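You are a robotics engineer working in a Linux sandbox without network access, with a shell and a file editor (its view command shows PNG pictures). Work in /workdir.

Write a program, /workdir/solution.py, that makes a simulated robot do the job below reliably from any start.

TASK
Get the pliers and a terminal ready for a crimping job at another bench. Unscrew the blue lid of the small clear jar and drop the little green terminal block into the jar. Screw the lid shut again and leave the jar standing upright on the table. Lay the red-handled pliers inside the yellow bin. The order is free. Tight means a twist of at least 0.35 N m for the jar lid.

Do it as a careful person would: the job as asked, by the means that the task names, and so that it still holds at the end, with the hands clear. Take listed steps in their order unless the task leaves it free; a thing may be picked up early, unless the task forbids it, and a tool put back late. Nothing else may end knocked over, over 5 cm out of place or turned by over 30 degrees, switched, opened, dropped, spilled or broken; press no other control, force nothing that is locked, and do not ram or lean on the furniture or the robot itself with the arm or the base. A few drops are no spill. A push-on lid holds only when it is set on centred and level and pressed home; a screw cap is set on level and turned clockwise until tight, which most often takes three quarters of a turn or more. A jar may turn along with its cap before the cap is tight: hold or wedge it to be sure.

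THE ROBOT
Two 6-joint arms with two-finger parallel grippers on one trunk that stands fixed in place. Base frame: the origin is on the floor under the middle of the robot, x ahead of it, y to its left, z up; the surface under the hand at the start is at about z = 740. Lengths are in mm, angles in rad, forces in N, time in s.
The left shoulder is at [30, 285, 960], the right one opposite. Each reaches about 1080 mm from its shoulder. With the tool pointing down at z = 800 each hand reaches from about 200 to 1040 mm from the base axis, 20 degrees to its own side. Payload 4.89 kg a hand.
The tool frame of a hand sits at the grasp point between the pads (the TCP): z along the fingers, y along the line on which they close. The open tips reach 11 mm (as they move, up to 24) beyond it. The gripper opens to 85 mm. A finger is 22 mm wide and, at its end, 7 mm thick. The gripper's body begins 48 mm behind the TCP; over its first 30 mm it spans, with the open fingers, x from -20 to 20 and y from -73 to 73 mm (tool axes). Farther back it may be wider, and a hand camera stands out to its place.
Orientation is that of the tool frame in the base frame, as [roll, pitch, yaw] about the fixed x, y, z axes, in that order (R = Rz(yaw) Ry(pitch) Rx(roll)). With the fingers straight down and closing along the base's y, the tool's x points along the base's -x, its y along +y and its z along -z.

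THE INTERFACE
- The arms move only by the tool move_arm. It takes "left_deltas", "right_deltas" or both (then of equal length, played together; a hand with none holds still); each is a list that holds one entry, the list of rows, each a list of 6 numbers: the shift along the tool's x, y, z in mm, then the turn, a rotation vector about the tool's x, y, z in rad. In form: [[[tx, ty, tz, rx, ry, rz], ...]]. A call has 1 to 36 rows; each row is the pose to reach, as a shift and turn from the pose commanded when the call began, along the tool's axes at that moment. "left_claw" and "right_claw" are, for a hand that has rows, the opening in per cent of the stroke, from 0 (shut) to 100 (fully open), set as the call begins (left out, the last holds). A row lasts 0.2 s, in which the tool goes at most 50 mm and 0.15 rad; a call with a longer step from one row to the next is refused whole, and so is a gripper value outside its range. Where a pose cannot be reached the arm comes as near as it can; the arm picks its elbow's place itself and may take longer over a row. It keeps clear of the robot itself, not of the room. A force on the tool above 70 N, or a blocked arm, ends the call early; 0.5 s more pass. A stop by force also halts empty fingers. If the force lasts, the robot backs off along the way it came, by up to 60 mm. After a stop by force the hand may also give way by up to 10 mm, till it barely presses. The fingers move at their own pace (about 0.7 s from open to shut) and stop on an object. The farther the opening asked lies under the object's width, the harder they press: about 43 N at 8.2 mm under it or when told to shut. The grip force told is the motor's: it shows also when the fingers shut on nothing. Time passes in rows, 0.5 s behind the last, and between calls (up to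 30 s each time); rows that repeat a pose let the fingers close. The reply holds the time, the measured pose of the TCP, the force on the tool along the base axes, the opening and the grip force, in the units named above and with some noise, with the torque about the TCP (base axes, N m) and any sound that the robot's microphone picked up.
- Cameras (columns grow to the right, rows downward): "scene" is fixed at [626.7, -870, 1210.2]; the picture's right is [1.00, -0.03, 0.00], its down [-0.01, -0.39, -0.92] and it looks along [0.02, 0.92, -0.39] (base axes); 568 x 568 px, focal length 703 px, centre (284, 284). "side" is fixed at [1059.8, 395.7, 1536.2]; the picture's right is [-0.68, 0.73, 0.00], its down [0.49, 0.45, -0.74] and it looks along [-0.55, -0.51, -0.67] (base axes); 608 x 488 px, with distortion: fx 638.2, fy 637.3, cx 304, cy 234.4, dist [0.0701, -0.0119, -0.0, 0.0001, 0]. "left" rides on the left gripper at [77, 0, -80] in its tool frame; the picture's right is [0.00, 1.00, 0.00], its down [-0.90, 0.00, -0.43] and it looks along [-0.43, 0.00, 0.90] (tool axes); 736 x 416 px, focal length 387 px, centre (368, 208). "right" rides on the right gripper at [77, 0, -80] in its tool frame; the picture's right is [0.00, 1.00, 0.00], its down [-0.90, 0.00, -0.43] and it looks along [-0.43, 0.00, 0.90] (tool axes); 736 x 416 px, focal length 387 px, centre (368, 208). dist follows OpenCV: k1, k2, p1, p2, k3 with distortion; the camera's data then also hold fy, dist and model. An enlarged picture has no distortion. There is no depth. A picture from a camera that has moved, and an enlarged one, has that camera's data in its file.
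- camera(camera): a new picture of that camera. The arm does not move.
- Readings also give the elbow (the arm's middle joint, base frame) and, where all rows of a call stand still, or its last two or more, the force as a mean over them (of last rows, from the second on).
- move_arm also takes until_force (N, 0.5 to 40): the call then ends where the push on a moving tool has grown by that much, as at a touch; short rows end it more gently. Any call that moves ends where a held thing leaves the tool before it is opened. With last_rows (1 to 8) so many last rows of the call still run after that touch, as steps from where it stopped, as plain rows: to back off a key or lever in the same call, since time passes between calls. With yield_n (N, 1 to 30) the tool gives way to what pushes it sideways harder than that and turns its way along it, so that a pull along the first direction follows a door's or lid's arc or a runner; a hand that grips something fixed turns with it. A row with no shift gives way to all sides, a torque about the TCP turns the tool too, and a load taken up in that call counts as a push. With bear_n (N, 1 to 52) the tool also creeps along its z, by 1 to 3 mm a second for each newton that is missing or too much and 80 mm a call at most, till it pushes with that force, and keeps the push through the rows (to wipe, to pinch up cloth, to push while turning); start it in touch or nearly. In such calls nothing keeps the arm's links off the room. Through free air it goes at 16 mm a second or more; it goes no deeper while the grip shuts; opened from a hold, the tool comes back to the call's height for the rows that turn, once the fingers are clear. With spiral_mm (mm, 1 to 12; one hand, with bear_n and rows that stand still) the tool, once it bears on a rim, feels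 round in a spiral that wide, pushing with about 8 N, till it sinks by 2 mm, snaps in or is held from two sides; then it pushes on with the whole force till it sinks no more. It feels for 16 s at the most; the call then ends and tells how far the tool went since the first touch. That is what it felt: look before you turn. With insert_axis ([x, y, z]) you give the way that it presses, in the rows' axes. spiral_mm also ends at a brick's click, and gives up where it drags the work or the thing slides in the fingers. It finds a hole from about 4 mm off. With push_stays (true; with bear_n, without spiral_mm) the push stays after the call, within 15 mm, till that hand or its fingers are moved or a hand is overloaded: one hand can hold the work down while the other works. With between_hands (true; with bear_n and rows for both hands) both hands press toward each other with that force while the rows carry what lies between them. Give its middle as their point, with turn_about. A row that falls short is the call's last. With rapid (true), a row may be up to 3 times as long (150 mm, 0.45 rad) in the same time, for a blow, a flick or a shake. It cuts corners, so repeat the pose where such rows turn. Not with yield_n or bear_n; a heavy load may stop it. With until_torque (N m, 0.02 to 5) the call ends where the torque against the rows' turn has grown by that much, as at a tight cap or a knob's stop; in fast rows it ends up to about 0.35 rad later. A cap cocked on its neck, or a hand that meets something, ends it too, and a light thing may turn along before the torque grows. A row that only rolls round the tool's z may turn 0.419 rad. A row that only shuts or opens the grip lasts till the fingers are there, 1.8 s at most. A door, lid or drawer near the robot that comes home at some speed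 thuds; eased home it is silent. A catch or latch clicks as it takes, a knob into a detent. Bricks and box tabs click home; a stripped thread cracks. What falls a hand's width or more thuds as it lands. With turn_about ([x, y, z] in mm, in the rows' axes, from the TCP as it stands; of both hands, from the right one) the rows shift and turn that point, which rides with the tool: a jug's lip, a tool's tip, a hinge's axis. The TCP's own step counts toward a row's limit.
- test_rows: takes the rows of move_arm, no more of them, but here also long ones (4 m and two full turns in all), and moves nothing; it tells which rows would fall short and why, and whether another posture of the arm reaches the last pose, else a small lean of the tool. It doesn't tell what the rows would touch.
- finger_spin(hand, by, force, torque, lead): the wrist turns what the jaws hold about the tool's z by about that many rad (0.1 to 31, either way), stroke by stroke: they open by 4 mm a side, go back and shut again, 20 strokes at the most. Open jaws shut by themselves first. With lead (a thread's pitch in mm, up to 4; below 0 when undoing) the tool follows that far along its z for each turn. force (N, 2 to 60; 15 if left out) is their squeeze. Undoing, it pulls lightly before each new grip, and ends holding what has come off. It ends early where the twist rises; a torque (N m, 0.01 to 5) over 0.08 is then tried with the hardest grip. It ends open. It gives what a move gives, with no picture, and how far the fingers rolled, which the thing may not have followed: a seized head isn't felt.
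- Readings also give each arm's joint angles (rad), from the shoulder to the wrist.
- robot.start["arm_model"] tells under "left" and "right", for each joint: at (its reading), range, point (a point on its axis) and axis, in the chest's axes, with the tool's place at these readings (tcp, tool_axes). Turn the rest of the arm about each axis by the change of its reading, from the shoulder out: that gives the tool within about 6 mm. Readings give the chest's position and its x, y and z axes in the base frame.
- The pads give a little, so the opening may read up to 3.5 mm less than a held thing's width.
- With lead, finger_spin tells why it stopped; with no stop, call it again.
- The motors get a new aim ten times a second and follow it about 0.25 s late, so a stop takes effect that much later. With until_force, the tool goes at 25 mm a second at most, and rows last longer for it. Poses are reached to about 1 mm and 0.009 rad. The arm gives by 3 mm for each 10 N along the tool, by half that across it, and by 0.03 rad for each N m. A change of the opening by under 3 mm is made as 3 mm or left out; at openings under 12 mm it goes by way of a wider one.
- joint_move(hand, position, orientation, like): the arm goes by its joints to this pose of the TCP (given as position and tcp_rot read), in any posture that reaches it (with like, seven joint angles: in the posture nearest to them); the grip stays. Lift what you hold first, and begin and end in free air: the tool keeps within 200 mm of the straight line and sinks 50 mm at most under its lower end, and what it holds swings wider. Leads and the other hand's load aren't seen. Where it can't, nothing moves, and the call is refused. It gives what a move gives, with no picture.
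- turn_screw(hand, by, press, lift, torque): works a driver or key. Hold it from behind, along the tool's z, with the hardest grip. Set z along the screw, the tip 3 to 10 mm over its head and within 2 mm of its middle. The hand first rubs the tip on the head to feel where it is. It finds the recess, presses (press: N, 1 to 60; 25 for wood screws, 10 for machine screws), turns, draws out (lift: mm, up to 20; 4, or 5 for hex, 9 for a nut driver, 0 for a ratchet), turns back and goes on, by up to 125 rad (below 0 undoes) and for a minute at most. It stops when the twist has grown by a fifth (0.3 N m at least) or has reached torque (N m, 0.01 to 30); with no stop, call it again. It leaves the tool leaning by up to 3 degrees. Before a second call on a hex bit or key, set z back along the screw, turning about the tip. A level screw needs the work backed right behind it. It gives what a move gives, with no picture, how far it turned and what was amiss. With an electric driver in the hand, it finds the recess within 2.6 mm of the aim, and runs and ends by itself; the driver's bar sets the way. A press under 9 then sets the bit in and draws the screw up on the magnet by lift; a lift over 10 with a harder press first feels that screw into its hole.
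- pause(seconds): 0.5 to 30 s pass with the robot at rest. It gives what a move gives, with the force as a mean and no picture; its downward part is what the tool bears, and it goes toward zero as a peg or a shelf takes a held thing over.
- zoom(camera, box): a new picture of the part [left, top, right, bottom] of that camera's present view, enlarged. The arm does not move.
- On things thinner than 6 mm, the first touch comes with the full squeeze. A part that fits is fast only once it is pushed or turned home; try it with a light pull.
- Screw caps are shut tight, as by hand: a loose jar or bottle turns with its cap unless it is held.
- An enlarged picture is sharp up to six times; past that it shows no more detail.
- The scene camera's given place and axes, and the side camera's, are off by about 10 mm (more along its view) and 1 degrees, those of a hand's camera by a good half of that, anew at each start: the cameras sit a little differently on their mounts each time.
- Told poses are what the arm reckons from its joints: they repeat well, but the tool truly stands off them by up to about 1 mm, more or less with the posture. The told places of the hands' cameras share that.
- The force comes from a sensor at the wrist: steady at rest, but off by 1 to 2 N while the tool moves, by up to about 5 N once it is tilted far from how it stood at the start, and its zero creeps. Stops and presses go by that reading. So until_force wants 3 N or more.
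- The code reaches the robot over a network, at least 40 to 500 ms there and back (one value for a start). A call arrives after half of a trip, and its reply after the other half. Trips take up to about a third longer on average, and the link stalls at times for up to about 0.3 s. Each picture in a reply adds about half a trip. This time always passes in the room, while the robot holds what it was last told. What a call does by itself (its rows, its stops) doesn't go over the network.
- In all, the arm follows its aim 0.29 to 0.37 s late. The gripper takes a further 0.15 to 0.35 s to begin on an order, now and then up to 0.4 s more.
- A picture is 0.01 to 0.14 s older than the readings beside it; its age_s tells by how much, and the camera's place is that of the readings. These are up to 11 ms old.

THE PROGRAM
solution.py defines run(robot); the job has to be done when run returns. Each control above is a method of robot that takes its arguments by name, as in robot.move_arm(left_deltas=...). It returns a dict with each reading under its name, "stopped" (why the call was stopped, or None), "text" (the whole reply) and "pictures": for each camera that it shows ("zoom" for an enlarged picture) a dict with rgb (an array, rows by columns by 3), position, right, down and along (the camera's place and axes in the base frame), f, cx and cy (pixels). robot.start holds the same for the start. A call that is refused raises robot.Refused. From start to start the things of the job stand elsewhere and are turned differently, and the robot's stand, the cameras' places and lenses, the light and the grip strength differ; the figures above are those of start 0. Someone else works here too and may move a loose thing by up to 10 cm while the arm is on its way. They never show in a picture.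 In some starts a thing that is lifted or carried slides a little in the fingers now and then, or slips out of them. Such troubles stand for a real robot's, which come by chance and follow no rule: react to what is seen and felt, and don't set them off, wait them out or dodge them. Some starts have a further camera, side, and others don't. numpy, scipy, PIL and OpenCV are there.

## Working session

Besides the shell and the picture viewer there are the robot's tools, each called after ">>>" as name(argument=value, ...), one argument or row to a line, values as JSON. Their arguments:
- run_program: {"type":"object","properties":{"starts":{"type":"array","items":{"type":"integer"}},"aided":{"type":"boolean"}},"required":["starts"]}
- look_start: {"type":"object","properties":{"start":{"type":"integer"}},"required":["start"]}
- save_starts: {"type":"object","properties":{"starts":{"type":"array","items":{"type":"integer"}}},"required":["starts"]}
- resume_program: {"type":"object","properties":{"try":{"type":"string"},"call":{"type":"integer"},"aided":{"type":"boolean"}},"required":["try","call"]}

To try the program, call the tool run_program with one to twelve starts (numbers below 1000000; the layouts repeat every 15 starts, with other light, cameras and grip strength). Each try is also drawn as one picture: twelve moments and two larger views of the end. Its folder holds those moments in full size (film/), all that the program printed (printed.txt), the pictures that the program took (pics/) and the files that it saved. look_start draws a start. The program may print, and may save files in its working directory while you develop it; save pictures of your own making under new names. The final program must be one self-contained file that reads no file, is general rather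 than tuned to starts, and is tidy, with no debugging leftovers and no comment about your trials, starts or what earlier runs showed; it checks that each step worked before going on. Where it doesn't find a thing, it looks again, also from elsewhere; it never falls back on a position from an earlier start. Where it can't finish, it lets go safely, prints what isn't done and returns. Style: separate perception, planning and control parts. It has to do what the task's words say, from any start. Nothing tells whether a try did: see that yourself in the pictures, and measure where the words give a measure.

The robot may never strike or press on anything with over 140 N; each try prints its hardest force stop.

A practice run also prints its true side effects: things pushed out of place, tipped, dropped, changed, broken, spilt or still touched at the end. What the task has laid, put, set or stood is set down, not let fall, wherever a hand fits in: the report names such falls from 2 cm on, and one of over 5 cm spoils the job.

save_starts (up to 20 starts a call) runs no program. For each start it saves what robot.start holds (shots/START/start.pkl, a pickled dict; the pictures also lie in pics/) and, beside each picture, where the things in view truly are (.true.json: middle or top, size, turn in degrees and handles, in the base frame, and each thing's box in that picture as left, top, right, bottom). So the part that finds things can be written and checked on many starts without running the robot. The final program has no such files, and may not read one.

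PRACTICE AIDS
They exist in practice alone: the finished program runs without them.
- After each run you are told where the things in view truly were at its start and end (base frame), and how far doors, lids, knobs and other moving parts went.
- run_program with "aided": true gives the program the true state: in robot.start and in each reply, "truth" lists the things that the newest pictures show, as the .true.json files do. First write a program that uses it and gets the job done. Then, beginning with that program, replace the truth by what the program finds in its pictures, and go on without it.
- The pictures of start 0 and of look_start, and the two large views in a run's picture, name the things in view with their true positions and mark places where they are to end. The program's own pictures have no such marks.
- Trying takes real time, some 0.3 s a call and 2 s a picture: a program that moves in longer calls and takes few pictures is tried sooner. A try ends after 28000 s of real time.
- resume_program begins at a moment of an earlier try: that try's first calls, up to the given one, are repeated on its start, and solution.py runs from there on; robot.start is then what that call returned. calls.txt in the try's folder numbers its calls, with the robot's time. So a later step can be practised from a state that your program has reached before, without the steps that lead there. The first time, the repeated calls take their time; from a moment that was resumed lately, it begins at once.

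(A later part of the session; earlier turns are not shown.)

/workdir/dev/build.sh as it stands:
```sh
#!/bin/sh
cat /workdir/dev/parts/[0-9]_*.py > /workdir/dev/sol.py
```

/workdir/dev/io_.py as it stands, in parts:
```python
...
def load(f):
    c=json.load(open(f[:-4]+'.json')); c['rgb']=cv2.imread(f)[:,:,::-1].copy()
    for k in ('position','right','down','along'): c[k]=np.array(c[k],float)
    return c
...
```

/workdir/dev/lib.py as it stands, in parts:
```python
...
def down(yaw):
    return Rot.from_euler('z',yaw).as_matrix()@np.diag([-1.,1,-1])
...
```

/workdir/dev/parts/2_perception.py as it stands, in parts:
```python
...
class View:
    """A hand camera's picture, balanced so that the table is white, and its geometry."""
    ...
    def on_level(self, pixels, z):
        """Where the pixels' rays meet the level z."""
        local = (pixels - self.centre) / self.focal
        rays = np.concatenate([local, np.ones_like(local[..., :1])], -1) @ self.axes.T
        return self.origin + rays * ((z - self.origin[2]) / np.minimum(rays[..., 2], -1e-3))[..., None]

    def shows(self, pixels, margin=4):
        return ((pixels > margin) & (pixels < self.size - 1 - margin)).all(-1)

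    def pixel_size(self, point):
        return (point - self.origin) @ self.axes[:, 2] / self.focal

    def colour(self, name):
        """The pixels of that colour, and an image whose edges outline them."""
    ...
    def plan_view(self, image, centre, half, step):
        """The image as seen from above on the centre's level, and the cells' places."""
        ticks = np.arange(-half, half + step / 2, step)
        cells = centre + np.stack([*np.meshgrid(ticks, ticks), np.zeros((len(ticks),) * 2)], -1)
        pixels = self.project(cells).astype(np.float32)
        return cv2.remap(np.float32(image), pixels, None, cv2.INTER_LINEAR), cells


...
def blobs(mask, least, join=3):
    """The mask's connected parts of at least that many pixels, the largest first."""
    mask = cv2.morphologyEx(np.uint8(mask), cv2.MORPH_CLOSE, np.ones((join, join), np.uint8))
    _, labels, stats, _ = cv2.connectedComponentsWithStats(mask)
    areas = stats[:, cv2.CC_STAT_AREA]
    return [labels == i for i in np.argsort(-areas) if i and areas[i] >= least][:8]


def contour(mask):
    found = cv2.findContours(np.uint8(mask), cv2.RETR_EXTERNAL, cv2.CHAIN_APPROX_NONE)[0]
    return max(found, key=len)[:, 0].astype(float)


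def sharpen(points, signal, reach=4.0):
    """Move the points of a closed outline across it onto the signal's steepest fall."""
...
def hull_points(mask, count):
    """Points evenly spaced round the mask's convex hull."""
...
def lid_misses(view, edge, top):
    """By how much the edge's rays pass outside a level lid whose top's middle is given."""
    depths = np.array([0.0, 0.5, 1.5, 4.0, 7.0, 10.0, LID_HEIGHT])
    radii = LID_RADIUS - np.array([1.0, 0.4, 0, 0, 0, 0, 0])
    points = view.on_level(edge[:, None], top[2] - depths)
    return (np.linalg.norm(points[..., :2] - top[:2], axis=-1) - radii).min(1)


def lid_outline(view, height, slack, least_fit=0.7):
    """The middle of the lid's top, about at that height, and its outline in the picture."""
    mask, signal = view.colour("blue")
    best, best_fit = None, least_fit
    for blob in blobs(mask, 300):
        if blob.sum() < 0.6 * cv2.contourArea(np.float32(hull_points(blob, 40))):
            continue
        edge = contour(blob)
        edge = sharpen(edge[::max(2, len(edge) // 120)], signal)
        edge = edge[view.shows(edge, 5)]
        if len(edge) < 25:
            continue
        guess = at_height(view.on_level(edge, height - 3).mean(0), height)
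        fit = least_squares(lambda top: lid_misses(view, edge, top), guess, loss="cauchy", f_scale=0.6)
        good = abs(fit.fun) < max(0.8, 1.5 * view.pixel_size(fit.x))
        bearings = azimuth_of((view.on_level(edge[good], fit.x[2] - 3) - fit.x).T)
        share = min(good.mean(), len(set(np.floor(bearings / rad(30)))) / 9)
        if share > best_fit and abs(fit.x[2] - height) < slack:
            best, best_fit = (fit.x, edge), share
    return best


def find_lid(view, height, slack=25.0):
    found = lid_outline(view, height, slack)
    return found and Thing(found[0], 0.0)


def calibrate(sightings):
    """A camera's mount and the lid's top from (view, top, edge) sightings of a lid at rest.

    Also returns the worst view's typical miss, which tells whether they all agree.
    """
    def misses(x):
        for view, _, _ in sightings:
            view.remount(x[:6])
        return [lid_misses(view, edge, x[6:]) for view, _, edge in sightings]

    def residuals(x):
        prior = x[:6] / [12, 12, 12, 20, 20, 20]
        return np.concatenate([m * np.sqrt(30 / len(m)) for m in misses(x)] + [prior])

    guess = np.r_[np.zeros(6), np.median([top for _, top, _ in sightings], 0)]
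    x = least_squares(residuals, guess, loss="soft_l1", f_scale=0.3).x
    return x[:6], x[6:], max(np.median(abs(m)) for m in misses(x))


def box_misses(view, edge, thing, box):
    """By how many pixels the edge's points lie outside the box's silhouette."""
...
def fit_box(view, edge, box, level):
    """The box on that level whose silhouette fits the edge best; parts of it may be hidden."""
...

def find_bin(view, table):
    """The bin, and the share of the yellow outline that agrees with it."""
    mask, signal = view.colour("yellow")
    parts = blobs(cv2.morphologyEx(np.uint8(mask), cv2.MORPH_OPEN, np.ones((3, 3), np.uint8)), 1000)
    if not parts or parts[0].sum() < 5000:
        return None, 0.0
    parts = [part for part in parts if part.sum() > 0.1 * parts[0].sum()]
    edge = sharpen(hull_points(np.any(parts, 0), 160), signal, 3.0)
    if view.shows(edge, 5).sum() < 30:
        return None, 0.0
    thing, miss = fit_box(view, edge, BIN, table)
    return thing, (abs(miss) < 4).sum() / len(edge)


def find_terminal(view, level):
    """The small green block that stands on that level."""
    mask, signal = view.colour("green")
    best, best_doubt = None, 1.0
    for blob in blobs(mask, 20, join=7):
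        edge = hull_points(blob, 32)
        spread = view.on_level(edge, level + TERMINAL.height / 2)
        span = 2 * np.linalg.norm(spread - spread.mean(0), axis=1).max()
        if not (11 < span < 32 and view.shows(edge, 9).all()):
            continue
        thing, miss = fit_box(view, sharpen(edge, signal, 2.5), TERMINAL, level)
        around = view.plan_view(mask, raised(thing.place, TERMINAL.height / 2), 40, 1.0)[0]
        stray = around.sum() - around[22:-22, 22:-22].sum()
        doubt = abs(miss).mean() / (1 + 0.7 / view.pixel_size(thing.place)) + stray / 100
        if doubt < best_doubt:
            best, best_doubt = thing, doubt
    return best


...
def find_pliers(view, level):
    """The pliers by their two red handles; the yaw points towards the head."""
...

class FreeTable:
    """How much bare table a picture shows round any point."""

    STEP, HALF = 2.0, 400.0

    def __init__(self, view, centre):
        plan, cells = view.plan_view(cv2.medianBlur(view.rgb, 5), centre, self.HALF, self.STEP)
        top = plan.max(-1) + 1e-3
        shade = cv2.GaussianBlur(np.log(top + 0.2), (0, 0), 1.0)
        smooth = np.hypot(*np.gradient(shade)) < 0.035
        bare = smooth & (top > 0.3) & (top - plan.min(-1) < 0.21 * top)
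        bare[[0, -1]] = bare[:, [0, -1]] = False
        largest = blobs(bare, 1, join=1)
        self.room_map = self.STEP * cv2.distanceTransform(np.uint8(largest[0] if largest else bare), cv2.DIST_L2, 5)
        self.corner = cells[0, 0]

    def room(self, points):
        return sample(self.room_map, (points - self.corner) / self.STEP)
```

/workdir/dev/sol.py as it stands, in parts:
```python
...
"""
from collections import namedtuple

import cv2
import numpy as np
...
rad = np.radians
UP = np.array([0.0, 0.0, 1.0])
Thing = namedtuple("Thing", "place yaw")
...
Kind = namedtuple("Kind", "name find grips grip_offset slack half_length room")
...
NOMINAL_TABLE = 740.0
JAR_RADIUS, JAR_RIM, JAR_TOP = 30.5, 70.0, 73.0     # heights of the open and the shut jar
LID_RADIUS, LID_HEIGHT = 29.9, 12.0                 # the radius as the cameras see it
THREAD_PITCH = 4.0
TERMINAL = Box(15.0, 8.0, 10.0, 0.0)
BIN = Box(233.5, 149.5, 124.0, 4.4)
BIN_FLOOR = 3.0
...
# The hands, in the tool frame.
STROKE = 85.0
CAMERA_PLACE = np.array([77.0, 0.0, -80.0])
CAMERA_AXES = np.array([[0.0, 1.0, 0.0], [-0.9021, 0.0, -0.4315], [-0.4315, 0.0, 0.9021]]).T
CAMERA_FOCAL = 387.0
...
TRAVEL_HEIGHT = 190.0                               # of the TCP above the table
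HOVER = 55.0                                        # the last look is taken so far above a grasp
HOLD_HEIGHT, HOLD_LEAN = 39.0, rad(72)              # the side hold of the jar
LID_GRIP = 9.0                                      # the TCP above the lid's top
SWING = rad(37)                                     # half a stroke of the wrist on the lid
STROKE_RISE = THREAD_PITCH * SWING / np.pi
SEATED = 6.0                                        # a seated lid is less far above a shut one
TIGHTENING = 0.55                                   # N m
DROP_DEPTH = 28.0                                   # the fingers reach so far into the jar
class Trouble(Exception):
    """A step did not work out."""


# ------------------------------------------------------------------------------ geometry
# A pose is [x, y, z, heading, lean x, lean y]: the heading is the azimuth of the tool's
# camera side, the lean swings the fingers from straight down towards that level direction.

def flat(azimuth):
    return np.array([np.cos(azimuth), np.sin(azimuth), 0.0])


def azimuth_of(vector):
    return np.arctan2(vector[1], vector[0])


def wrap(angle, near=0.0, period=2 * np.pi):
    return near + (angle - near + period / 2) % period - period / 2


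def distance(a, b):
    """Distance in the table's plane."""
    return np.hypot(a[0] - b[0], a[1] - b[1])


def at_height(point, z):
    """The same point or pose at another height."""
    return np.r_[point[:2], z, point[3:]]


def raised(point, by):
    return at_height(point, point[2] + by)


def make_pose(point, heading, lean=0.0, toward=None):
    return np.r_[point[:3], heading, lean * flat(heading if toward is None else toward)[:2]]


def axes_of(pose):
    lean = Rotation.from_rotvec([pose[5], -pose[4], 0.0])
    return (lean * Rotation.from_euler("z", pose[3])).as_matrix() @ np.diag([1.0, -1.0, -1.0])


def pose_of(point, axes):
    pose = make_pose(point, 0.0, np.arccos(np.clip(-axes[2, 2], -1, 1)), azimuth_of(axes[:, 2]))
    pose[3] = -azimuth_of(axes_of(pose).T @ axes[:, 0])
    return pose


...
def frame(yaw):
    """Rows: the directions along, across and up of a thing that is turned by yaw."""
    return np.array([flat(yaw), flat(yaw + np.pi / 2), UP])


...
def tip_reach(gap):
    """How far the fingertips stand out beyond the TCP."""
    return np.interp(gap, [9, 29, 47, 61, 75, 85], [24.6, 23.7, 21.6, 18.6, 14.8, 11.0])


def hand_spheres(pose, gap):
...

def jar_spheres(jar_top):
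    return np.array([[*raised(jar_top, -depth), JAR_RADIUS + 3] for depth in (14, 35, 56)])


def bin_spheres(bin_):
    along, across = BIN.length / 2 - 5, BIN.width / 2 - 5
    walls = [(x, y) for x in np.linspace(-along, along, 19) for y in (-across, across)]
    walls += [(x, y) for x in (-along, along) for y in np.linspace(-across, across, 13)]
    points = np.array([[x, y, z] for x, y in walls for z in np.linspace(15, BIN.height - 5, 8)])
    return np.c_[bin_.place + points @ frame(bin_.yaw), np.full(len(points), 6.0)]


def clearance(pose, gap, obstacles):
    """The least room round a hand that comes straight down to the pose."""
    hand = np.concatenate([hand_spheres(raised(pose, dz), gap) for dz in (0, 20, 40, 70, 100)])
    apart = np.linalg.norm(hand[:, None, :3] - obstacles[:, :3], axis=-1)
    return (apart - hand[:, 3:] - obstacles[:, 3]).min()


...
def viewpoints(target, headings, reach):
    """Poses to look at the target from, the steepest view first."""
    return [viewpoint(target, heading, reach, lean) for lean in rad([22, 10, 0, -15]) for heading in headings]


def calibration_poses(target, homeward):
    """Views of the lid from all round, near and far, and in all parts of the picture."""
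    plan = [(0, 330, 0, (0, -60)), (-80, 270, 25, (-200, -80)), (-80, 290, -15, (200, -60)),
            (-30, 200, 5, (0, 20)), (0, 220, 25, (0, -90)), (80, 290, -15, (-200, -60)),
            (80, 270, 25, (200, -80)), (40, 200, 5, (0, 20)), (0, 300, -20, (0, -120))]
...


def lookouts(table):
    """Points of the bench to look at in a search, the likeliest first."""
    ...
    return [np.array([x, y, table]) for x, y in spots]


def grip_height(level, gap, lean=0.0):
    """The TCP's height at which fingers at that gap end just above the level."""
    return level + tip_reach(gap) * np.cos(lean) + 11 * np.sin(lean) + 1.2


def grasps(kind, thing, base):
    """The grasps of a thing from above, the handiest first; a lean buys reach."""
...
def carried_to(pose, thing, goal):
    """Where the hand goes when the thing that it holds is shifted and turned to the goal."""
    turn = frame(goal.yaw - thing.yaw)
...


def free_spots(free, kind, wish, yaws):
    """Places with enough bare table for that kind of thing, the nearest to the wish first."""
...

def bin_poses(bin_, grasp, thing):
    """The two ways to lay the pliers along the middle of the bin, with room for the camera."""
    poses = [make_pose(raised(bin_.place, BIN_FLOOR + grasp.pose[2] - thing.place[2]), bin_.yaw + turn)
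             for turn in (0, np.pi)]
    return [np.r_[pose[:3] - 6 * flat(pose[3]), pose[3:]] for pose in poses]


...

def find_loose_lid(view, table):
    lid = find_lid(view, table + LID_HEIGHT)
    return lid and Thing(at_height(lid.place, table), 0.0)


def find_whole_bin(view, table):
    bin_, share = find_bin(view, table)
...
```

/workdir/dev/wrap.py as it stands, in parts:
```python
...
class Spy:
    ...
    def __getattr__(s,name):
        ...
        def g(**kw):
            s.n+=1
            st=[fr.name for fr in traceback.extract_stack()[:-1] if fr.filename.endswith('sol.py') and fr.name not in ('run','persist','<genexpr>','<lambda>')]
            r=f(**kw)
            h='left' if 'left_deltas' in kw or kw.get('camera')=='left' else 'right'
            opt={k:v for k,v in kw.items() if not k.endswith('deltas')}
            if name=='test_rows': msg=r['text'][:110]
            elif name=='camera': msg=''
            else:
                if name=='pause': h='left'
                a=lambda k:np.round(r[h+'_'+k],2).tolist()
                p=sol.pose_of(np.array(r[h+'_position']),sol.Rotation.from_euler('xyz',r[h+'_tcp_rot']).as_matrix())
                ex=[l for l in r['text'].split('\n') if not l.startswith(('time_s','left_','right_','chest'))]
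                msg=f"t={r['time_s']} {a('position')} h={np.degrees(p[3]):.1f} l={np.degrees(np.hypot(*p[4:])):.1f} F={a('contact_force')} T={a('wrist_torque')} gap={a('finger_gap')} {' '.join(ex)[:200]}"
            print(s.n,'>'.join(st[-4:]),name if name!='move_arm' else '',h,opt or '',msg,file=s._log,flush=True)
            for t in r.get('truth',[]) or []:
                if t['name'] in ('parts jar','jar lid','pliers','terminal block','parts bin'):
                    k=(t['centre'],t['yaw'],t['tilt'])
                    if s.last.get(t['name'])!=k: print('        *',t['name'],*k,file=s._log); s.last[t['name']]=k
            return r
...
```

View /workdir/dev/a.png

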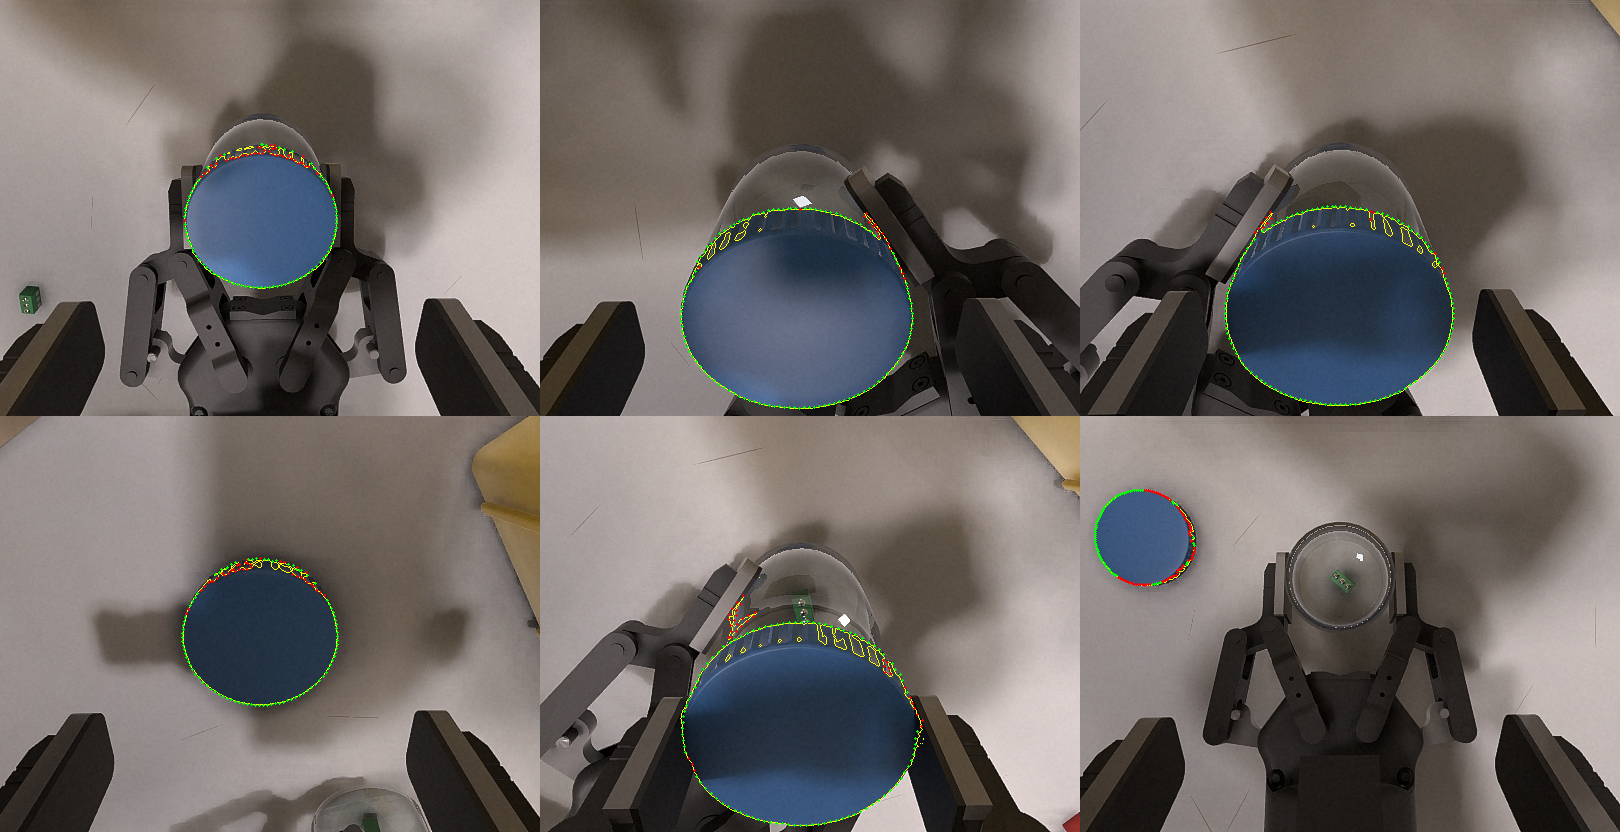

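```bash
cd /workdir/dev/parts; python3 - <<'E'
p='2_perception.py'; s=open(p).read()
a=s.index('def lid_outline'); b=s.index('def find_lid')
s=s[:a]+'''def lid_outline(view, height, slack):
    """The middle of the lid's top, about at that height, and its outline in the picture."""
    mask, signal = view.colour("blue")
    best, best_share = None, 0.4
    for blob in blobs(mask, 300, join=5):
        if blob.sum() < 0.6 * cv2.contourArea(np.float32(hull_points(blob, 40))):
            continue
        edge = contour(blob)
        edge = sharpen(edge[::max(2, len(edge) // 120)], signal)
        edge = edge[view.shows(edge, 5)]
        if len(edge) < 25:
            continue
        guess = at_height(view.on_level(edge, height - 3).mean(0), height)
        fit = least_squares(lambda top: lid_misses(view, edge, top), guess, loss="cauchy", f_scale=0.5)
        good = abs(fit.fun) < max(0.7, 1.3 * view.pixel_size(fit.x))
        bearings = azimuth_of((view.on_level(edge[good], fit.x[2] - 3) - fit.x).T)
        round_enough = len(set(np.floor(bearings / rad(30)))) >= 8
        if round_enough and good.mean() > best_share and abs(fit.x[2] - height) < slack:
            best, best_share = (fit.x, edge), good.mean()
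    return best


'''+s[b:]
a=s.index('def find_bin'); b=s.index('def find_terminal')
s=s[:a]+'''def yellow_outline(view):
    mask, signal = view.colour("yellow")
    parts = blobs(cv2.morphologyEx(np.uint8(mask), cv2.MORPH_OPEN, np.ones((3, 3), np.uint8)), 1000)
    if not parts or parts[0].sum() < 5000:
        return None
    parts = [part for part in parts if part.sum() > 0.1 * parts[0].sum()]
    edge = sharpen(hull_points(np.any(parts, 0), 160), signal, 3.0)
    return edge if view.shows(edge, 5).sum() >= 20 else None


def find_bin(view, table, least_share=0.2):
    """The bin, if at least that share of the yellow outline agrees with it."""
    edge = yellow_outline(view)
    if edge is None:
        return None
    thing, miss = fit_box(view, edge, BIN, table)
    return thing if (abs(miss) < 4).sum() > least_share * len(edge) else None


def bin_is_at(view, bin_):
    """Whether a close view, which shows only part of the bin, agrees with that place."""
    edge = yellow_outline(view)
    if edge is None:
        return False
    miss = box_misses(view, edge, bin_, BIN)
    return (miss > 10).mean() < 0.04 and (abs(miss) < 10).mean() > 0.15


'''+s[b:]
s=s.replace('''class FreeTable:''','''def block_in_jar(view, floor):
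    """Whether a view from straight above shows green on the jar's floor."""
    green, cells = view.plan_view(view.colour("green")[0], raised(floor, 7), JAR_RADIUS, 1.0)
    return green[np.linalg.norm((cells - floor)[..., :2], axis=-1) < JAR_RADIUS - 2].sum() > 35


class FreeTable:''')
open(p,'w').write(s)
E
cat > 4_control.py <<'E'
# ------------------------------------------------------------------------------- control

class Arm:
    """One arm, its gripper and its camera."""

    LEVER = np.array([1.0, 1.0, 1.0, 100.0, 100.0, 100.0])     # weighs turns against shifts

    def __init__(self, robot, side):
        self.robot, self.side = robot, side
        self.reading = robot.start
        self.base = np.add(robot.start["chest position"], robot.start["arm_model"][side]["point"][0])
        self.rest = make_pose([430.0, np.sign(self.base[1]) * 540.0, NOMINAL_TABLE + 360], np.pi)
        self.travel_height = NOMINAL_TABLE + TRAVEL_HEIGHT
        self.mount = np.zeros(6)
        self.aim = self.pose        # the commanded pose, from which the rows of a call count
        self.squeezing = False

    def read(self, name):
        return np.array(self.reading[f"{self.side}_{name}"], float)

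    @property
    def pose(self):
        axes = Rotation.from_euler("xyz", self.read("tcp_rot")).as_matrix()
        return self.unwound(pose_of(self.read("position"), axes))

    @property
    def gap(self):
        return float(self.read("finger_gap"))

    @property
    def twist(self):
        return abs(self.read("wrist_torque")[2])

    @property
    def loaded(self):
        return self.squeezing and self.gap > 3.5

    def homeward(self, point):
        """The heading in the middle of the wrist's range."""
        return azimuth_of(point[:3] - self.base) + np.pi

    def unwound(self, pose):
        return np.r_[pose[:3], wrap(pose[3], self.homeward(pose)), pose[4:]]

    def path(self, poses, step, turn, start=None):
        path, last = [], self.aim if start is None else start
        for pose in map(self.unwound, poses):
            change = pose - last
            count = max(np.linalg.norm(change[:3]) / step, (abs(change[3]) + np.linalg.norm(change[4:])) / turn)
            path += list(np.linspace(last, pose, int(count) + 2)[1:])
            last = pose
        return path

    def deltas(self, path):
        axes = axes_of(self.aim)
        rows = [np.r_[(pose - self.aim)[:3] @ axes, Rotation.from_matrix(axes.T @ axes_of(pose)).as_rotvec()]
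                for pose in path]
        return {f"{self.side}_deltas": [np.array(rows).tolist()]}

    def route(self, goal):
        """The corners of the way to the goal, over everything that stands on the table."""
        goal = self.unwound(goal)
        if distance(self.aim, goal) < 15 and abs(goal - self.aim)[3:].max() < 0.25:
            return [goal]
        low_ends = [pose for pose in (self.aim, goal) if pose[2] < self.travel_height - 3]
        return [at_height(pose, self.travel_height) for pose in low_ends] + [goal]

    def can_reach(self, goal):
        """Whether the arm gets to the goal, with a little to spare."""
        wrist = goal[:3] - WRIST * axes_of(goal)[:, 2]
        if distance(wrist, self.base) > 950 or abs(wrap(goal[3] - self.homeward(goal))) > rad(168):
            return False
        spare = np.r_[6 * flat(azimuth_of(wrist - self.base)), 0, 0, 0]
        path = self.path([pose + spare for pose in self.route(goal)], 400, 1.0)
        try:
            return "fall short" not in self.robot.test_rows(**self.deltas(path))["text"]
        except self.robot.Refused:
            return False

    def first_reached(self, poses):
        return next((pose for pose in poses if self.can_reach(pose)), None)

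    def follow(self, path, **options):
        """Run along the path; tells why the arm stopped early, if it did."""
        while path:
            part, path = path[:36], path[36:]
            self.reading = self.robot.move_arm(**self.deltas(part), **options)
            stopped, way = self.reading["stopped"], (part[-1] - self.aim) * self.LEVER
            done = np.clip((self.pose - self.aim) * self.LEVER @ way / (way @ way + 1e-9), 0, 1)
            self.aim = self.aim + (done if stopped else 1.0) * way / self.LEVER
            error = np.linalg.norm((self.pose - self.aim) * self.LEVER)
            if error > 6:
                self.aim = self.pose
            if stopped:
                return stopped
            if error > 30:
                raise Trouble(f"the {self.side} arm fell short of a pose")
        return None

    def move(self, *poses, step=45.0, turn=0.14, **options):
        return self.follow(self.path([*poses, poses[-1]], step, turn), **options)

    def travel(self, goal, opening=None):
        """Go to the goal through free air."""
        for _ in range(2):
            stopped = self.move(*[pose for corner in self.route(goal) for pose in (corner, corner)],
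                                **self.claw(opening))
            if stopped:
                raise Trouble(f"the {self.side} arm was stopped on its way ({stopped})")
            self.aim[:3] = self.pose[:3]
            if np.linalg.norm((self.pose - self.aim) * self.LEVER) > 1.0:
                self.aim = self.pose
            if np.linalg.norm(self.aim[:3] - goal[:3]) < 4:
                return

    def lower(self, goal, force=4.0, gently=0.0):
        """Go down to the goal, the last so many mm gently, or till a touch; tells the height left."""
        brake = self.unwound(at_height(goal, min(goal[2] + gently, self.aim[2])))
        self.follow(self.path([brake], 10, 0.05) + self.path([goal, goal], 1.6, 0.05, brake), until_force=force)
        return self.pose[2] - goal[2]

    def rise(self):
        """Draw the hand straight up to the travel height."""
        if self.aim[2] < self.travel_height - 3:
            start = raised(self.aim, 3)
            self.move(start, at_height(start, self.travel_height), step=25)

    def claw(self, gap):
        if gap is None:
            return {}
        self.squeezing = gap == 0
        return {f"{self.side}_claw": float(np.clip(100 * gap / STROKE, 0, 100))}

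    def grip(self, gap):
        """Set the fingers; 0 squeezes with the full force."""
        self.follow([self.aim] * 2, **self.claw(gap))

    def settle(self):
        self.reading = self.robot.pause(seconds=0.5)

    def feel_in(self):
        """Feel round in a spiral till the held thing sinks onto its seat."""
        self.reading = self.robot.move_arm(**self.deltas([self.aim] * 3), bear_n=8, spiral_mm=6)
        self.aim = self.pose

    def look(self):
        return View(self.robot.camera(camera=self.side)["pictures"][self.side], self.mount)


E
cat > 5_task.py <<'E'
# ---------------------------------------------------------------------------------- task

QUARTERS = rad([0, 180, 90, 270])
PLIERS = Kind("pliers", find_pliers, [(0.0, 48.0, 0), (np.pi, 48.0, 0.6)],
              grip_offset=4.0, slack=16.0, half_length=60.0, room=48.0)
BLOCK = Kind("terminal block", find_terminal, list(zip(QUARTERS, (8.0, 8.0, 15.0, 15.0), (0, 0, 1, 1))),
             grip_offset=0.0, slack=20.0, half_length=0.0, room=50.0)
LID = Kind("lid", find_loose_lid, [(turn, LID_WIDTH, 0) for turn in rad(np.arange(0, 360, 30))],
           grip_offset=0.0, slack=20.0, half_length=0.0, room=55.0)


class Bench:
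    """What is known of the bench, and the looking and handling that all steps share."""

    def __init__(self, robot):
        self.left, self.right = Arm(robot, "left"), Arm(robot, "right")
        self.overview = [View(robot.start["pictures"][side]) for side in ("right", "left")
                         if side in robot.start["pictures"]]
        self.table = NOMINAL_TABLE
        self.seen = {}              # name -> Thing, as last seen
        self.hold = None            # the right hand's pose while it holds the jar
        self.load = None            # arm, kind and a pose that sets down what is being carried

    @property
    def jar(self):
        """The middle of the jar's foot."""
        return at_height(self.seen["jar"].place, self.table)

    def free_arms(self):
        return [self.right, self.left] if self.hold is None else [self.left]

    def nearest_arm(self, point):
        return min(self.free_arms(), key=lambda arm: distance(point, arm.base))

    def park(self, arm):
        if np.linalg.norm(arm.aim[:3] - arm.rest[:3]) > 30:
            arm.travel(arm.rest)

    def use(self, arm):
        """Give this arm the bench."""
        for other in self.free_arms():
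            if other is not arm:
                self.park(other)
        return arm

    def obstacles(self):
        parts = [jar_spheres(self.jar)]
        if "bin" in self.seen:
            parts.append(bin_spheres(self.seen["bin"]))
        if self.hold is not None:
            parts.append(hand_spheres(self.hold, 2 * JAR_RADIUS))
        return np.concatenate(parts)

    # -------- looking

    def look_at(self, arm, target, reach, headings=None):
        """A picture of the target, or None if this arm cannot get one."""
        home = self.use(arm).homeward(target)
        poses = viewpoints(target, headings or [home, home + 0.7, home - 0.7], reach)
        pose = arm.first_reached(pose for pose in poses if pose[2] > arm.travel_height - 25)
        if pose is None:
            return None
        arm.travel(pose, None if arm.squeezing else STROKE)
        return arm.look()

    def glimpses(self, name, find):
        """Where the thing may be: as last seen, then as pictures from all over the bench have it."""
        last = self.seen.get(name)
        yield from [last] if last else map(find, self.overview)
        for reach in (400, 310):
            for target in ([at_height(last.place, self.table)] if last else []) + lookouts(self.table):
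                view = self.look_at(self.nearest_arm(target), target, reach)
                yield view and find(view)

    def search(self, name, find, confirm):
        for glimpse in self.glimpses(name, find):
            thing = glimpse and confirm(glimpse)
            if thing:
                self.seen[name] = thing
                return thing
        raise Lost(f"the {name} is nowhere to be seen")

    def locate(self, kind):
        def find(view):
            return kind.find(view, self.table)

        def confirm(thing):
            view = self.look_at(self.nearest_arm(thing.place), thing.place, 300)
            return view and find(view)

        return self.search(kind.name, find, confirm)

    def locate_jar(self, arm):
        def find(view):
            return find_lid(view, self.table + JAR_TOP, 45)

        def confirm(lid):
            view = self.look_at(arm, lid.place, 250)
            return view and find(view)

        return self.search("jar", find, confirm)

    def view_bin(self, arm, bin_):
        """A picture from above the bin, with its length across it."""
        rim = raised(bin_.place, BIN.height)
        across = wrap(bin_.yaw + np.pi / 2, arm.homeward(rim), np.pi)
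        return self.look_at(arm, rim, 240, [across, across + np.pi])

    def measure_bin(self, arm, bin_):
        for _ in range(3):
            view = self.view_bin(arm, bin_)
            whole = view and find_bin(view, self.table, least_share=0.55)
            if whole and distance(whole.place, bin_.place) < 40:
                return whole
            bin_ = whole or view and find_bin(view, self.table)
            if not bin_:
                break
        return None

    def locate_bin(self):
        self.search("bin", lambda view: find_bin(view, self.table), lambda bin_: self.measure_bin(self.left, bin_))

    def calibrate_camera(self, arm):
        """Measure how the camera sits on the hand, and the table's height, by the jar's lid."""
        top, sightings = self.locate_jar(arm).place, []
        for pose in calibration_poses(top, wrap(np.pi, arm.homeward(top))):
            if arm.can_reach(pose):
                arm.travel(pose)
                view = arm.look()
                found = lid_outline(view, top[2], 45)
                if found:
                    sightings.append((view, *found))
        if len(sightings) < 5:
            raise Trouble("there are too few views of the lid")
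        mount, top, worst = calibrate(sightings)
        if worst > 1.8:
            raise Trouble("the views of the lid disagree")
        arm.mount, self.seen["jar"], self.table = mount, Thing(top, 0.0), top[2] - JAR_TOP
        arm.travel_height = self.table + TRAVEL_HEIGHT

    # -------- picking and placing

    def choose_grasp(self, arm, kind, upright=False):
        obstacles, thing = self.obstacles(), self.seen[kind.name]
        options = [grasp for grasp in grasps(kind, thing, self.use(arm).base)
                   if not (upright and grasp.pose[4:].any())]
        rooms = [clearance(grasp.pose, grasp.opening, obstacles) for grasp in options]
        for least, most in ((8, np.inf), (-2, 8)):
            for grasp, room in zip(options, rooms):
                if least < room <= most and arm.can_reach(grasp.pose):
                    return grasp
        return None

    def hover(self, arm, kind, upright):
        """Bring the open hand just over the thing, and follow it till it is seen to lie there."""
        for looks in range(5):
            grasp = self.choose_grasp(arm, kind, upright)
            if grasp is None:
                raise Trouble(f"the {arm.side} hand cannot get at the {kind.name}")
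            above = raised(grasp.pose, HOVER)
            if looks and distance(arm.aim, above) < 6 and abs(wrap(arm.aim[3] - above[3])) < 0.25:
                arm.aim[:3] = arm.pose[:3]
                arm.move(above)
                return grasp
            arm.travel(at_height(above, arm.travel_height - 40), grasp.opening)
            arm.lower(above, force=6)
            thing = kind.find(arm.look(), self.table)
            if thing is None:
                raise Trouble(f"the {kind.name} is no longer there")
            self.seen[kind.name] = thing
        raise Trouble(f"the {kind.name} does not keep its place")

    def pick(self, arm, kind, upright=False):
        """Pick the thing up, with the fingertips just above what it lies on; gives the hand's pose there."""
        grasp = self.hover(arm, kind, upright)
        reach_gained = tip_reach(grasp.width) - tip_reach(grasp.opening)
        if arm.lower(raised(grasp.pose, -reach_gained - 6), gently=13) > 11:
            raise Trouble(f"the fingers met something on their way down to the {kind.name}")
        arm.move(raised(arm.aim, reach_gained + TIP_CLEARANCE))
        arm.grip(0)
        if abs(arm.gap - grasp.width) > 5.5 or not arm.loaded:
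            arm.grip(grasp.opening)
            raise Trouble(f"the grip missed the {kind.name}")
        pose = arm.aim.copy()
        self.load = arm, kind, pose
        arm.rise()
        self.check_load()
        return pose

    def check_load(self):
        arm, kind, _ = self.load
        if not arm.loaded:
            self.load, self.seen[kind.name] = None, Thing(at_height(arm.pose[:3], self.table), 0.0)
            raise Trouble(f"the {kind.name} slipped out of the fingers")

    def carry(self, pose):
        try:
            self.load[0].travel(pose)
        finally:
            self.check_load()

    def set_down(self, pose):
        """Lower what is being carried till it rests, and let go."""
        arm, kind, _ = self.load
        if distance(arm.aim, pose) > 1:
            self.carry(at_height(pose, arm.travel_height))
        short = arm.lower(raised(pose, -8), gently=20) - 8
        self.check_load()
        if short > 25:
            raise Trouble(f"something is in the way of the {kind.name}")
        if short > 6:
            arm.lower(raised(pose, -2), force=10, gently=30)
        arm.grip(arm.gap + 11)
        self.load, self.seen[kind.name] = None, Thing(at_height(pose[:3], self.table), 0.0)
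        arm.rise()

    def choose_spot(self, arm, kind, pose_for, wish, yaws):
        """A free place near the wish at which this arm can set the thing down."""
        obstacles, gap = self.obstacles(), kind.grips[0][1] + kind.slack
        for reach in (400, 330, 470):
            view = self.look_at(arm, wish, reach)
            spots = free_spots(FreeTable(view, wish), kind, wish, yaws) if view else []
            roomy = (spot for spot in spots if clearance(pose_for(spot), gap, obstacles) > 20)
            for spot in islice(roomy, 20):
                if arm.can_reach(pose_for(spot)):
                    return spot
        raise Trouble(f"there is no free place for the {kind.name}")

    def bring_near(self, kind):
        """Move a thing to a free place where the left hand can take it."""
        for arm in self.free_arms():
            grasp = self.choose_grasp(arm, kind)
            if grasp:
                break
        else:
            raise Trouble(f"neither hand can get at the {kind.name}")
        thing = self.seen[kind.name]
        spot = self.choose_spot(arm, kind, lambda spot: carried_to(grasp.pose, thing, spot),
                                self.jar + RELAY_PLACE, rad([90, 270, 135, 315]))
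        start, thing = self.pick(arm, kind), self.seen[kind.name]
        pose = arm.first_reached(carried_to(start, thing, Thing(spot.place, spot.yaw + turn)) for turn in (0, np.pi))
        if pose is None:
            raise Trouble(f"the place for the {kind.name} is out of reach")
        self.set_down(pose)

    def clear_hands(self):
        """After trouble: put back what is being carried, and lift the free hands."""
        if self.load:
            arm, _, pose = self.load
            try:
                arm.rise()
                self.check_load()
                self.set_down(pose)
            except Trouble:
                if arm.loaded:
                    arm.lower(at_height(arm.aim, pose[2] - 8), gently=20)
                    arm.grip(arm.gap + 11)
                self.load = None
        for arm in self.free_arms():
            if arm.squeezing:
                arm.grip(arm.gap + 14)
            arm.rise()


class PliersJob:
    """Lay the pliers in the bin."""

    def __init__(self, bench):
        self.bench, self.done = bench, False

    def step(self):
        bench = self.bench
        bench.locate_bin()
        if in_bin(bench.locate(PLIERS), bench.seen["bin"]):
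            self.done = True
            return
        arm = self.direct_hand()
        if arm is None:
            bench.bring_near(PLIERS)
            bench.locate(PLIERS)
            arm = bench.left
        height = bench.pick(arm, PLIERS, upright=True)[2] - bench.table
        bench.set_down(self.line_up(arm, height))
        view = bench.view_bin(arm, bench.seen["bin"])
        bin_, pliers = view and find_bin(view, bench.table), view and find_pliers(view, bench.table + BIN_FLOOR)
        self.done = bool(bin_ and pliers) and in_bin(pliers, bin_)
        if not self.done:
            raise Trouble("the pliers are not seen in the bin")

    def direct_hand(self):
        """A hand that can take the pliers straight to the bin."""
        bench = self.bench
        for arm in bench.free_arms():
            if bench.choose_grasp(arm, PLIERS, upright=True):
                if arm.first_reached(bin_poses(bench.seen["bin"], 25.0)) is not None:
                    return arm
        return None

    def line_up(self, arm, height):
        """Carry the pliers over the bin as it stands now; gives the pose that lays them in."""
        bench = self.bench
        for _ in range(3):
            try:
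                bin_ = bench.measure_bin(arm, bench.seen["bin"])
            finally:
                bench.check_load()
            if bin_ is None:
                break
            bench.seen["bin"] = bin_
            pose = arm.first_reached(bin_poses(bin_, height))
            if pose is None:
                raise Trouble("the bin is out of reach")
            bench.carry(at_height(pose, arm.travel_height))
            if bin_is_at(arm.look(), bin_):
                return pose
        raise Trouble("the bin is not where it was")


class JarJob:
    """Open the jar, drop the terminal block in and screw the jar shut."""

    def __init__(self, bench):
        self.bench, self.arm = bench, bench.left
        self.top = None             # the middle of the shut lid's top, as the left camera has it
        self.staged, self.lid_on, self.tight, self.filled = False, True, True, False

    @property
    def done(self):
        return self.filled and self.tight

    def step(self):
        if self.bench.hold is None and not (self.staged or self.filled):
            self.bench.locate(BLOCK)
            self.bench.bring_near(BLOCK)
            self.staged = True
        elif self.bench.hold is None:
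            self.hold()
        elif self.lid_on:
            self.open()
        elif not self.filled:
            self.fill()
        else:
            self.close()

    def review(self):
        """See from above whether the lid lies on the held jar, or else the block in it."""
        bench = self.bench
        if bench.hold is None or self.tight:
            return
        view = bench.look_at(self.arm, bench.jar, 290, [bench.hold[3] + turn for turn in (0, 0.7, 1.4)])
        if view:
            lid = find_lid(view, bench.table + JAR_TOP + 5)
            self.lid_on = bool(lid) and distance(lid.place, bench.jar) < JAR_RADIUS + 10
            self.filled = self.filled or not self.lid_on and block_in_jar(view, bench.jar)

    # -------- the holding hand

    def hold(self):
        bench = self.bench
        arm = bench.use(bench.right)
        for _ in range(3):
            if self.tight:
                bench.locate_jar(arm)
            walls = bin_spheres(bench.seen["bin"]) if "bin" in bench.seen else jar_spheres(bench.jar - 500 * UP)
            pose = arm.first_reached(pose for pose in holds(bench.jar, arm.base) if clearance(pose, STROKE, walls) > 5)
            if pose is None:
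                raise Trouble("there is no room to hold the jar")
            arm.travel(raised(pose - np.r_[35 * flat(pose[3]), 0, 0, 0], 90), STROKE)
            lid = self.tight and find_lid(arm.look(), bench.table + JAR_TOP)
            if not self.tight or lid and distance(lid.place, bench.jar) < 5:
                break
        else:
            raise Trouble("the jar does not keep its place")
        arm.move(raised(pose, 65))
        if arm.lower(pose, force=5) > 8:
            raise Trouble("the hand met something on its way down to the jar")
        arm.grip(0)
        if abs(arm.gap - JAR_WIDTH) > 4:
            arm.grip(STROKE)
            raise Trouble("the grip missed the jar")
        bench.hold = arm.aim.copy()

    def release(self):
        bench = self.bench
        if bench.hold is not None:
            bench.park(self.arm)
            bench.right.grip(STROKE)
            bench.right.rise()
            bench.hold = None

    # -------- the working hand

    def on_lid(self, turn, lift=0.0, top=None):
        """The pose on the lid, with the camera turned away from the holding hand."""
        return make_pose(raised(self.top if top is None else top, LID_GRIP + lift), self.bench.hold[3] + turn)

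    def see_lid(self, height):
        lid = find_lid(self.arm.look(), height)
        if lid is None:
            raise Trouble("the lid is not where it should be")
        return lid.place

    def take(self, kind):
        """Pick a thing up with the left hand, or else let go of the jar to fetch it nearer."""
        bench = self.bench
        try:
            bench.locate(kind)
            at_hand = bench.choose_grasp(self.arm, kind, upright=True)
        except Lost:
            at_hand = False
        if at_hand:
            bench.pick(self.arm, kind, upright=True)
        else:
            self.release()
            bench.locate(kind)
            bench.bring_near(kind)
        return at_hand

    def open(self):
        bench, arm = self.bench, self.arm
        height = grip_height(bench.table, LID_WIDTH)

        def pose_for(spot):
            return make_pose(at_height(spot.place, height), spot.yaw)

        spot = bench.choose_spot(arm, LID, pose_for, bench.jar + LID_PLACE, bench.hold[3] + rad([40, 0, 80, 120]))
        arm.travel(self.on_lid(-SWING, HOVER, raised(bench.jar, JAR_TOP)), STROKE)
        top = self.see_lid(bench.table + JAR_TOP)
        arm.move(self.on_lid(-SWING, HOVER - 20, top))
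        if arm.lower(self.on_lid(-SWING, 0, top), force=5) > 3:
            raise Trouble("the fingers met something on their way down to the lid")
        if self.tight:
            self.top = self.see_lid(top[2])
        if distance(top, self.top) < 3:
            self.unscrew()
        else:
            arm.grip(0)
        arm.move(raised(arm.aim, 18), step=4)
        seat = arm.aim.copy()
        if arm.move(seat + np.r_[10 * flat(bench.hold[3] + np.pi / 2), 0, 0, 0], step=2.5, until_force=6) and arm.loaded:
            arm.move(seat)
            arm.lower(raised(seat, -18), force=10)
            raise Trouble("the lid is still on its thread")
        self.lid_on, bench.load = False, (arm, LID, pose_for(spot))
        bench.check_load()
        bench.set_down(pose_for(spot))

    def unscrew(self):
        """Turn the lid, stroke by stroke, till it has run freely for a whole turn."""
        arm, free_strokes = self.arm, 0
        for _ in range(12):
            arm.grip(0)
            self.tight = False
            arm.move(self.on_lid(SWING, min(free_strokes + 1, 4) * STROKE_RISE), turn=0.1)
            free_strokes += arm.twist < 0.25
            if free_strokes * 2 * SWING > rad(350):
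                return
            arm.grip(LID_WIDTH + 14)
            if free_strokes == 2:
                self.top = at_height(self.see_lid(self.top[2]), self.top[2])
                self.bench.seen["jar"] = Thing(self.top, 0.0)
            arm.move(self.on_lid(-SWING, free_strokes * STROKE_RISE), turn=0.3)
        raise Trouble("the lid does not turn")

    def fill(self):
        bench, arm = self.bench, self.arm
        if not self.take(BLOCK):
            return
        pose = make_pose(raised(bench.jar, JAR_RIM - DROP_DEPTH + tip_reach(0)), bench.hold[3] + rad(50))
        bench.carry(raised(pose, DROP_DEPTH + 35))
        short = arm.lower(pose)
        bench.check_load()
        if short > DROP_DEPTH - 12:
            raise Trouble("the fingers do not go into the jar")
        arm.grip(arm.gap + 7)
        bench.load, bench.seen[BLOCK.name] = None, Thing(bench.jar, 0.0)
        arm.rise()
        self.review()
        if not self.filled:
            raise Trouble("the terminal block is not in the jar")

    def close(self):
        if self.take(LID):
            self.seat_lid()
            self.screw_down()

    def seat_lid(self):
        """Set the lid on the neck, allowing for where it sits in the fingers."""
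        bench, arm = self.bench, self.arm
        for _ in range(3):
            bench.carry(self.on_lid(SWING, 30))
            offset = self.see_lid(arm.pose[2] - LID_GRIP) - arm.pose[:3]
            if np.hypot(*offset[:2]) > 7 or offset[2] > 5 - LID_GRIP:
                raise Trouble("the lid has slid too far in the fingers")
            shut = make_pose(self.top - offset, bench.hold[3] + SWING)
            arm.move(raised(shut, 16))
            if arm.lower(shut, force=6, gently=14) > SEATED and arm.loaded:
                arm.feel_in()
            bench.check_load()
            if arm.pose[2] - shut[2] < SEATED:
                self.lid_on, bench.load = True, None
                return
            arm.move(raised(arm.aim, 15), step=5)
        raise Trouble("the lid does not sit down on the jar")

    def screw_down(self):
        """Turn the lid clockwise till the twist has risen, and see that it is all the way down."""
        arm = self.arm
        for stroke in range(9):
            lift = max(3.0 - stroke * STROKE_RISE, 0.0)
            arm.grip(LID_WIDTH + 14)
            arm.move(self.on_lid(SWING, lift), turn=0.3)
            arm.grip(0)
            if arm.move(self.on_lid(-SWING, lift - STROKE_RISE), turn=0.05, until_torque=TIGHTENING):
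                break
        else:
            raise Trouble("the lid does not get tight")
        arm.settle()
        print("twist", arm.twist)
        arm.grip(STROKE)
        arm.move(self.on_lid(-SWING), turn=0.3)
        proud = self.see_lid(self.top[2])[2] - self.top[2]
        print("proud", proud)
        if proud > 1.8:
            raise Trouble("the lid stands too high")
        self.tight = True
        arm.rise()


def persist(bench, step, finished=lambda: True, review=lambda: None, patience=5):
    """Repeat the step till the work is finished, or till it has met with too much trouble."""
    for _ in range(6 * patience):
        try:
            step()
            if finished():
                return True
        except Trouble as trouble:
            print(f"Trouble: {trouble}.")
            bench.clear_hands()
            review()
            patience -= 3 if isinstance(trouble, Lost) else 1
            if patience <= 0:
                break
    return False


def run(robot):
    bench = Bench(robot)
    pliers, jar = PliersJob(bench), JarJob(bench)
    if all(persist(bench, lambda: bench.calibrate_camera(arm)) for arm in (bench.right, bench.left)):
        persist(bench, pliers.step, lambda: pliers.done)
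        persist(bench, jar.step, lambda: jar.done, jar.review, patience=8)
        jar.release()
    for arm in bench.free_arms():
        bench.park(arm)
    print(pliers.done, jar.filled, jar.tight)
E
python3 - <<'E'
p='0_head.py'; s=open(p).read()
s=s.replace('from collections import namedtuple\n','from collections import namedtuple\nfrom itertools import islice\n')
s=s.replace('''THREAD_PITCH''','''JAR_WIDTH, LID_WIDTH = 59.0, 61.0                   # as the fingers read them
THREAD_PITCH''',1)
s=s.replace('''STROKE = 85.0
''','''STROKE = 85.0
WRIST = 242.0                                       # how far behind the TCP the wrist's middle lies
''')
s=s.replace('''HOLD_HEIGHT, HOLD''','''TIP_CLEARANCE = 1.2                                 # between the fingertips and the table in a grasp
RELAY_PLACE = np.array([-130.0, -110.0, 0.0])       # wished-for places, counted from the jar
LID_PLACE = np.array([-125.0, 10.0, 0.0])
HOLD_HEIGHT, HOLD''')
s=s.replace('''    """A step did not work out."""
''','''    """A step did not work out."""


class Lost(Trouble):
    """A search of the whole bench found nothing."""
''')
open(p,'w').write(s)
p='2_perception.py'; s=open(p).read()
s=s.replace('''def calibrate(''','''def find_loose_lid(view, table):
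    lid = find_lid(view, table + LID_HEIGHT)
    return lid and Thing(at_height(lid.place, table), 0.0)


def calibrate(''')
open(p,'w').write(s)
p='3_planning.py'; s=open(p).read()
s=s.replace('''def jar_spheres(jar_top):
    return np.array([[*raised(jar_top, -depth), JAR_RADIUS + 3] for depth in (14, 35, 56)])''','''def jar_spheres(foot):
    return np.array([[*raised(foot, height), JAR_RADIUS + 3] for height in (17, 38, 59)])''')
s=s.replace("11 * np.sin(lean) + 1.2","11 * np.sin(lean) + TIP_CLEARANCE")
a=s.index('def bin_poses')
s=s[:a]+'''def bin_poses(bin_, height):
    """The two ways to lay the pliers along the middle of the bin, with room for the camera."""
    return [make_pose(raised(bin_.place - 6 * flat(heading), BIN_FLOOR + height), heading)
            for heading in (bin_.yaw, bin_.yaw + np.pi)]


def in_bin(pliers, bin_):
    """Whether both ends of the pliers lie within the bin's walls."""
    ends = pliers.place + np.outer([-80, 80], flat(pliers.yaw)) - bin_.place
    return bool((abs(ends @ frame(bin_.yaw)[:2].T) < [BIN.length / 2, BIN.width / 2]).all())


def holds(foot, base):
    """The ways to hold the jar from the side, low enough to leave its lid free."""
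    handiest = azimuth_of(foot - base) + rad(62)
    return [make_pose(raised(foot - 7 * flat(heading), HOLD_HEIGHT), heading, HOLD_LEAN)
            for heading in handiest + rad([0, -15, 15, -30, -45, 30, -60, -75])]


'''
open(p,'w').write(s)
E
cd ..; sed -i "s/ex=\[l for l in r\['text'\].split('\\\\n') if not l.startswith(('time_s','left_','right_','chest'))\]/ex=[l for l in r['text'].split('\\\\n') if not l.startswith(('time_s','left_','right_','chest','left joints','right joints'))]/; s/st\[-4:\]/st[-3:]/; s/('run','persist',/('run','persist','follow','move',/" wrap.py; grep -n "ex=" wrap.py; ./build.sh; python3 -c "import sol"; python3 -m pyflakes sol.py 2>/dev/null
```

```text
20:                ex=[l for l in r['text'].split('\n') if not l.startswith(('time_s','left_','right_','chest','left joints','right joints'))]
```

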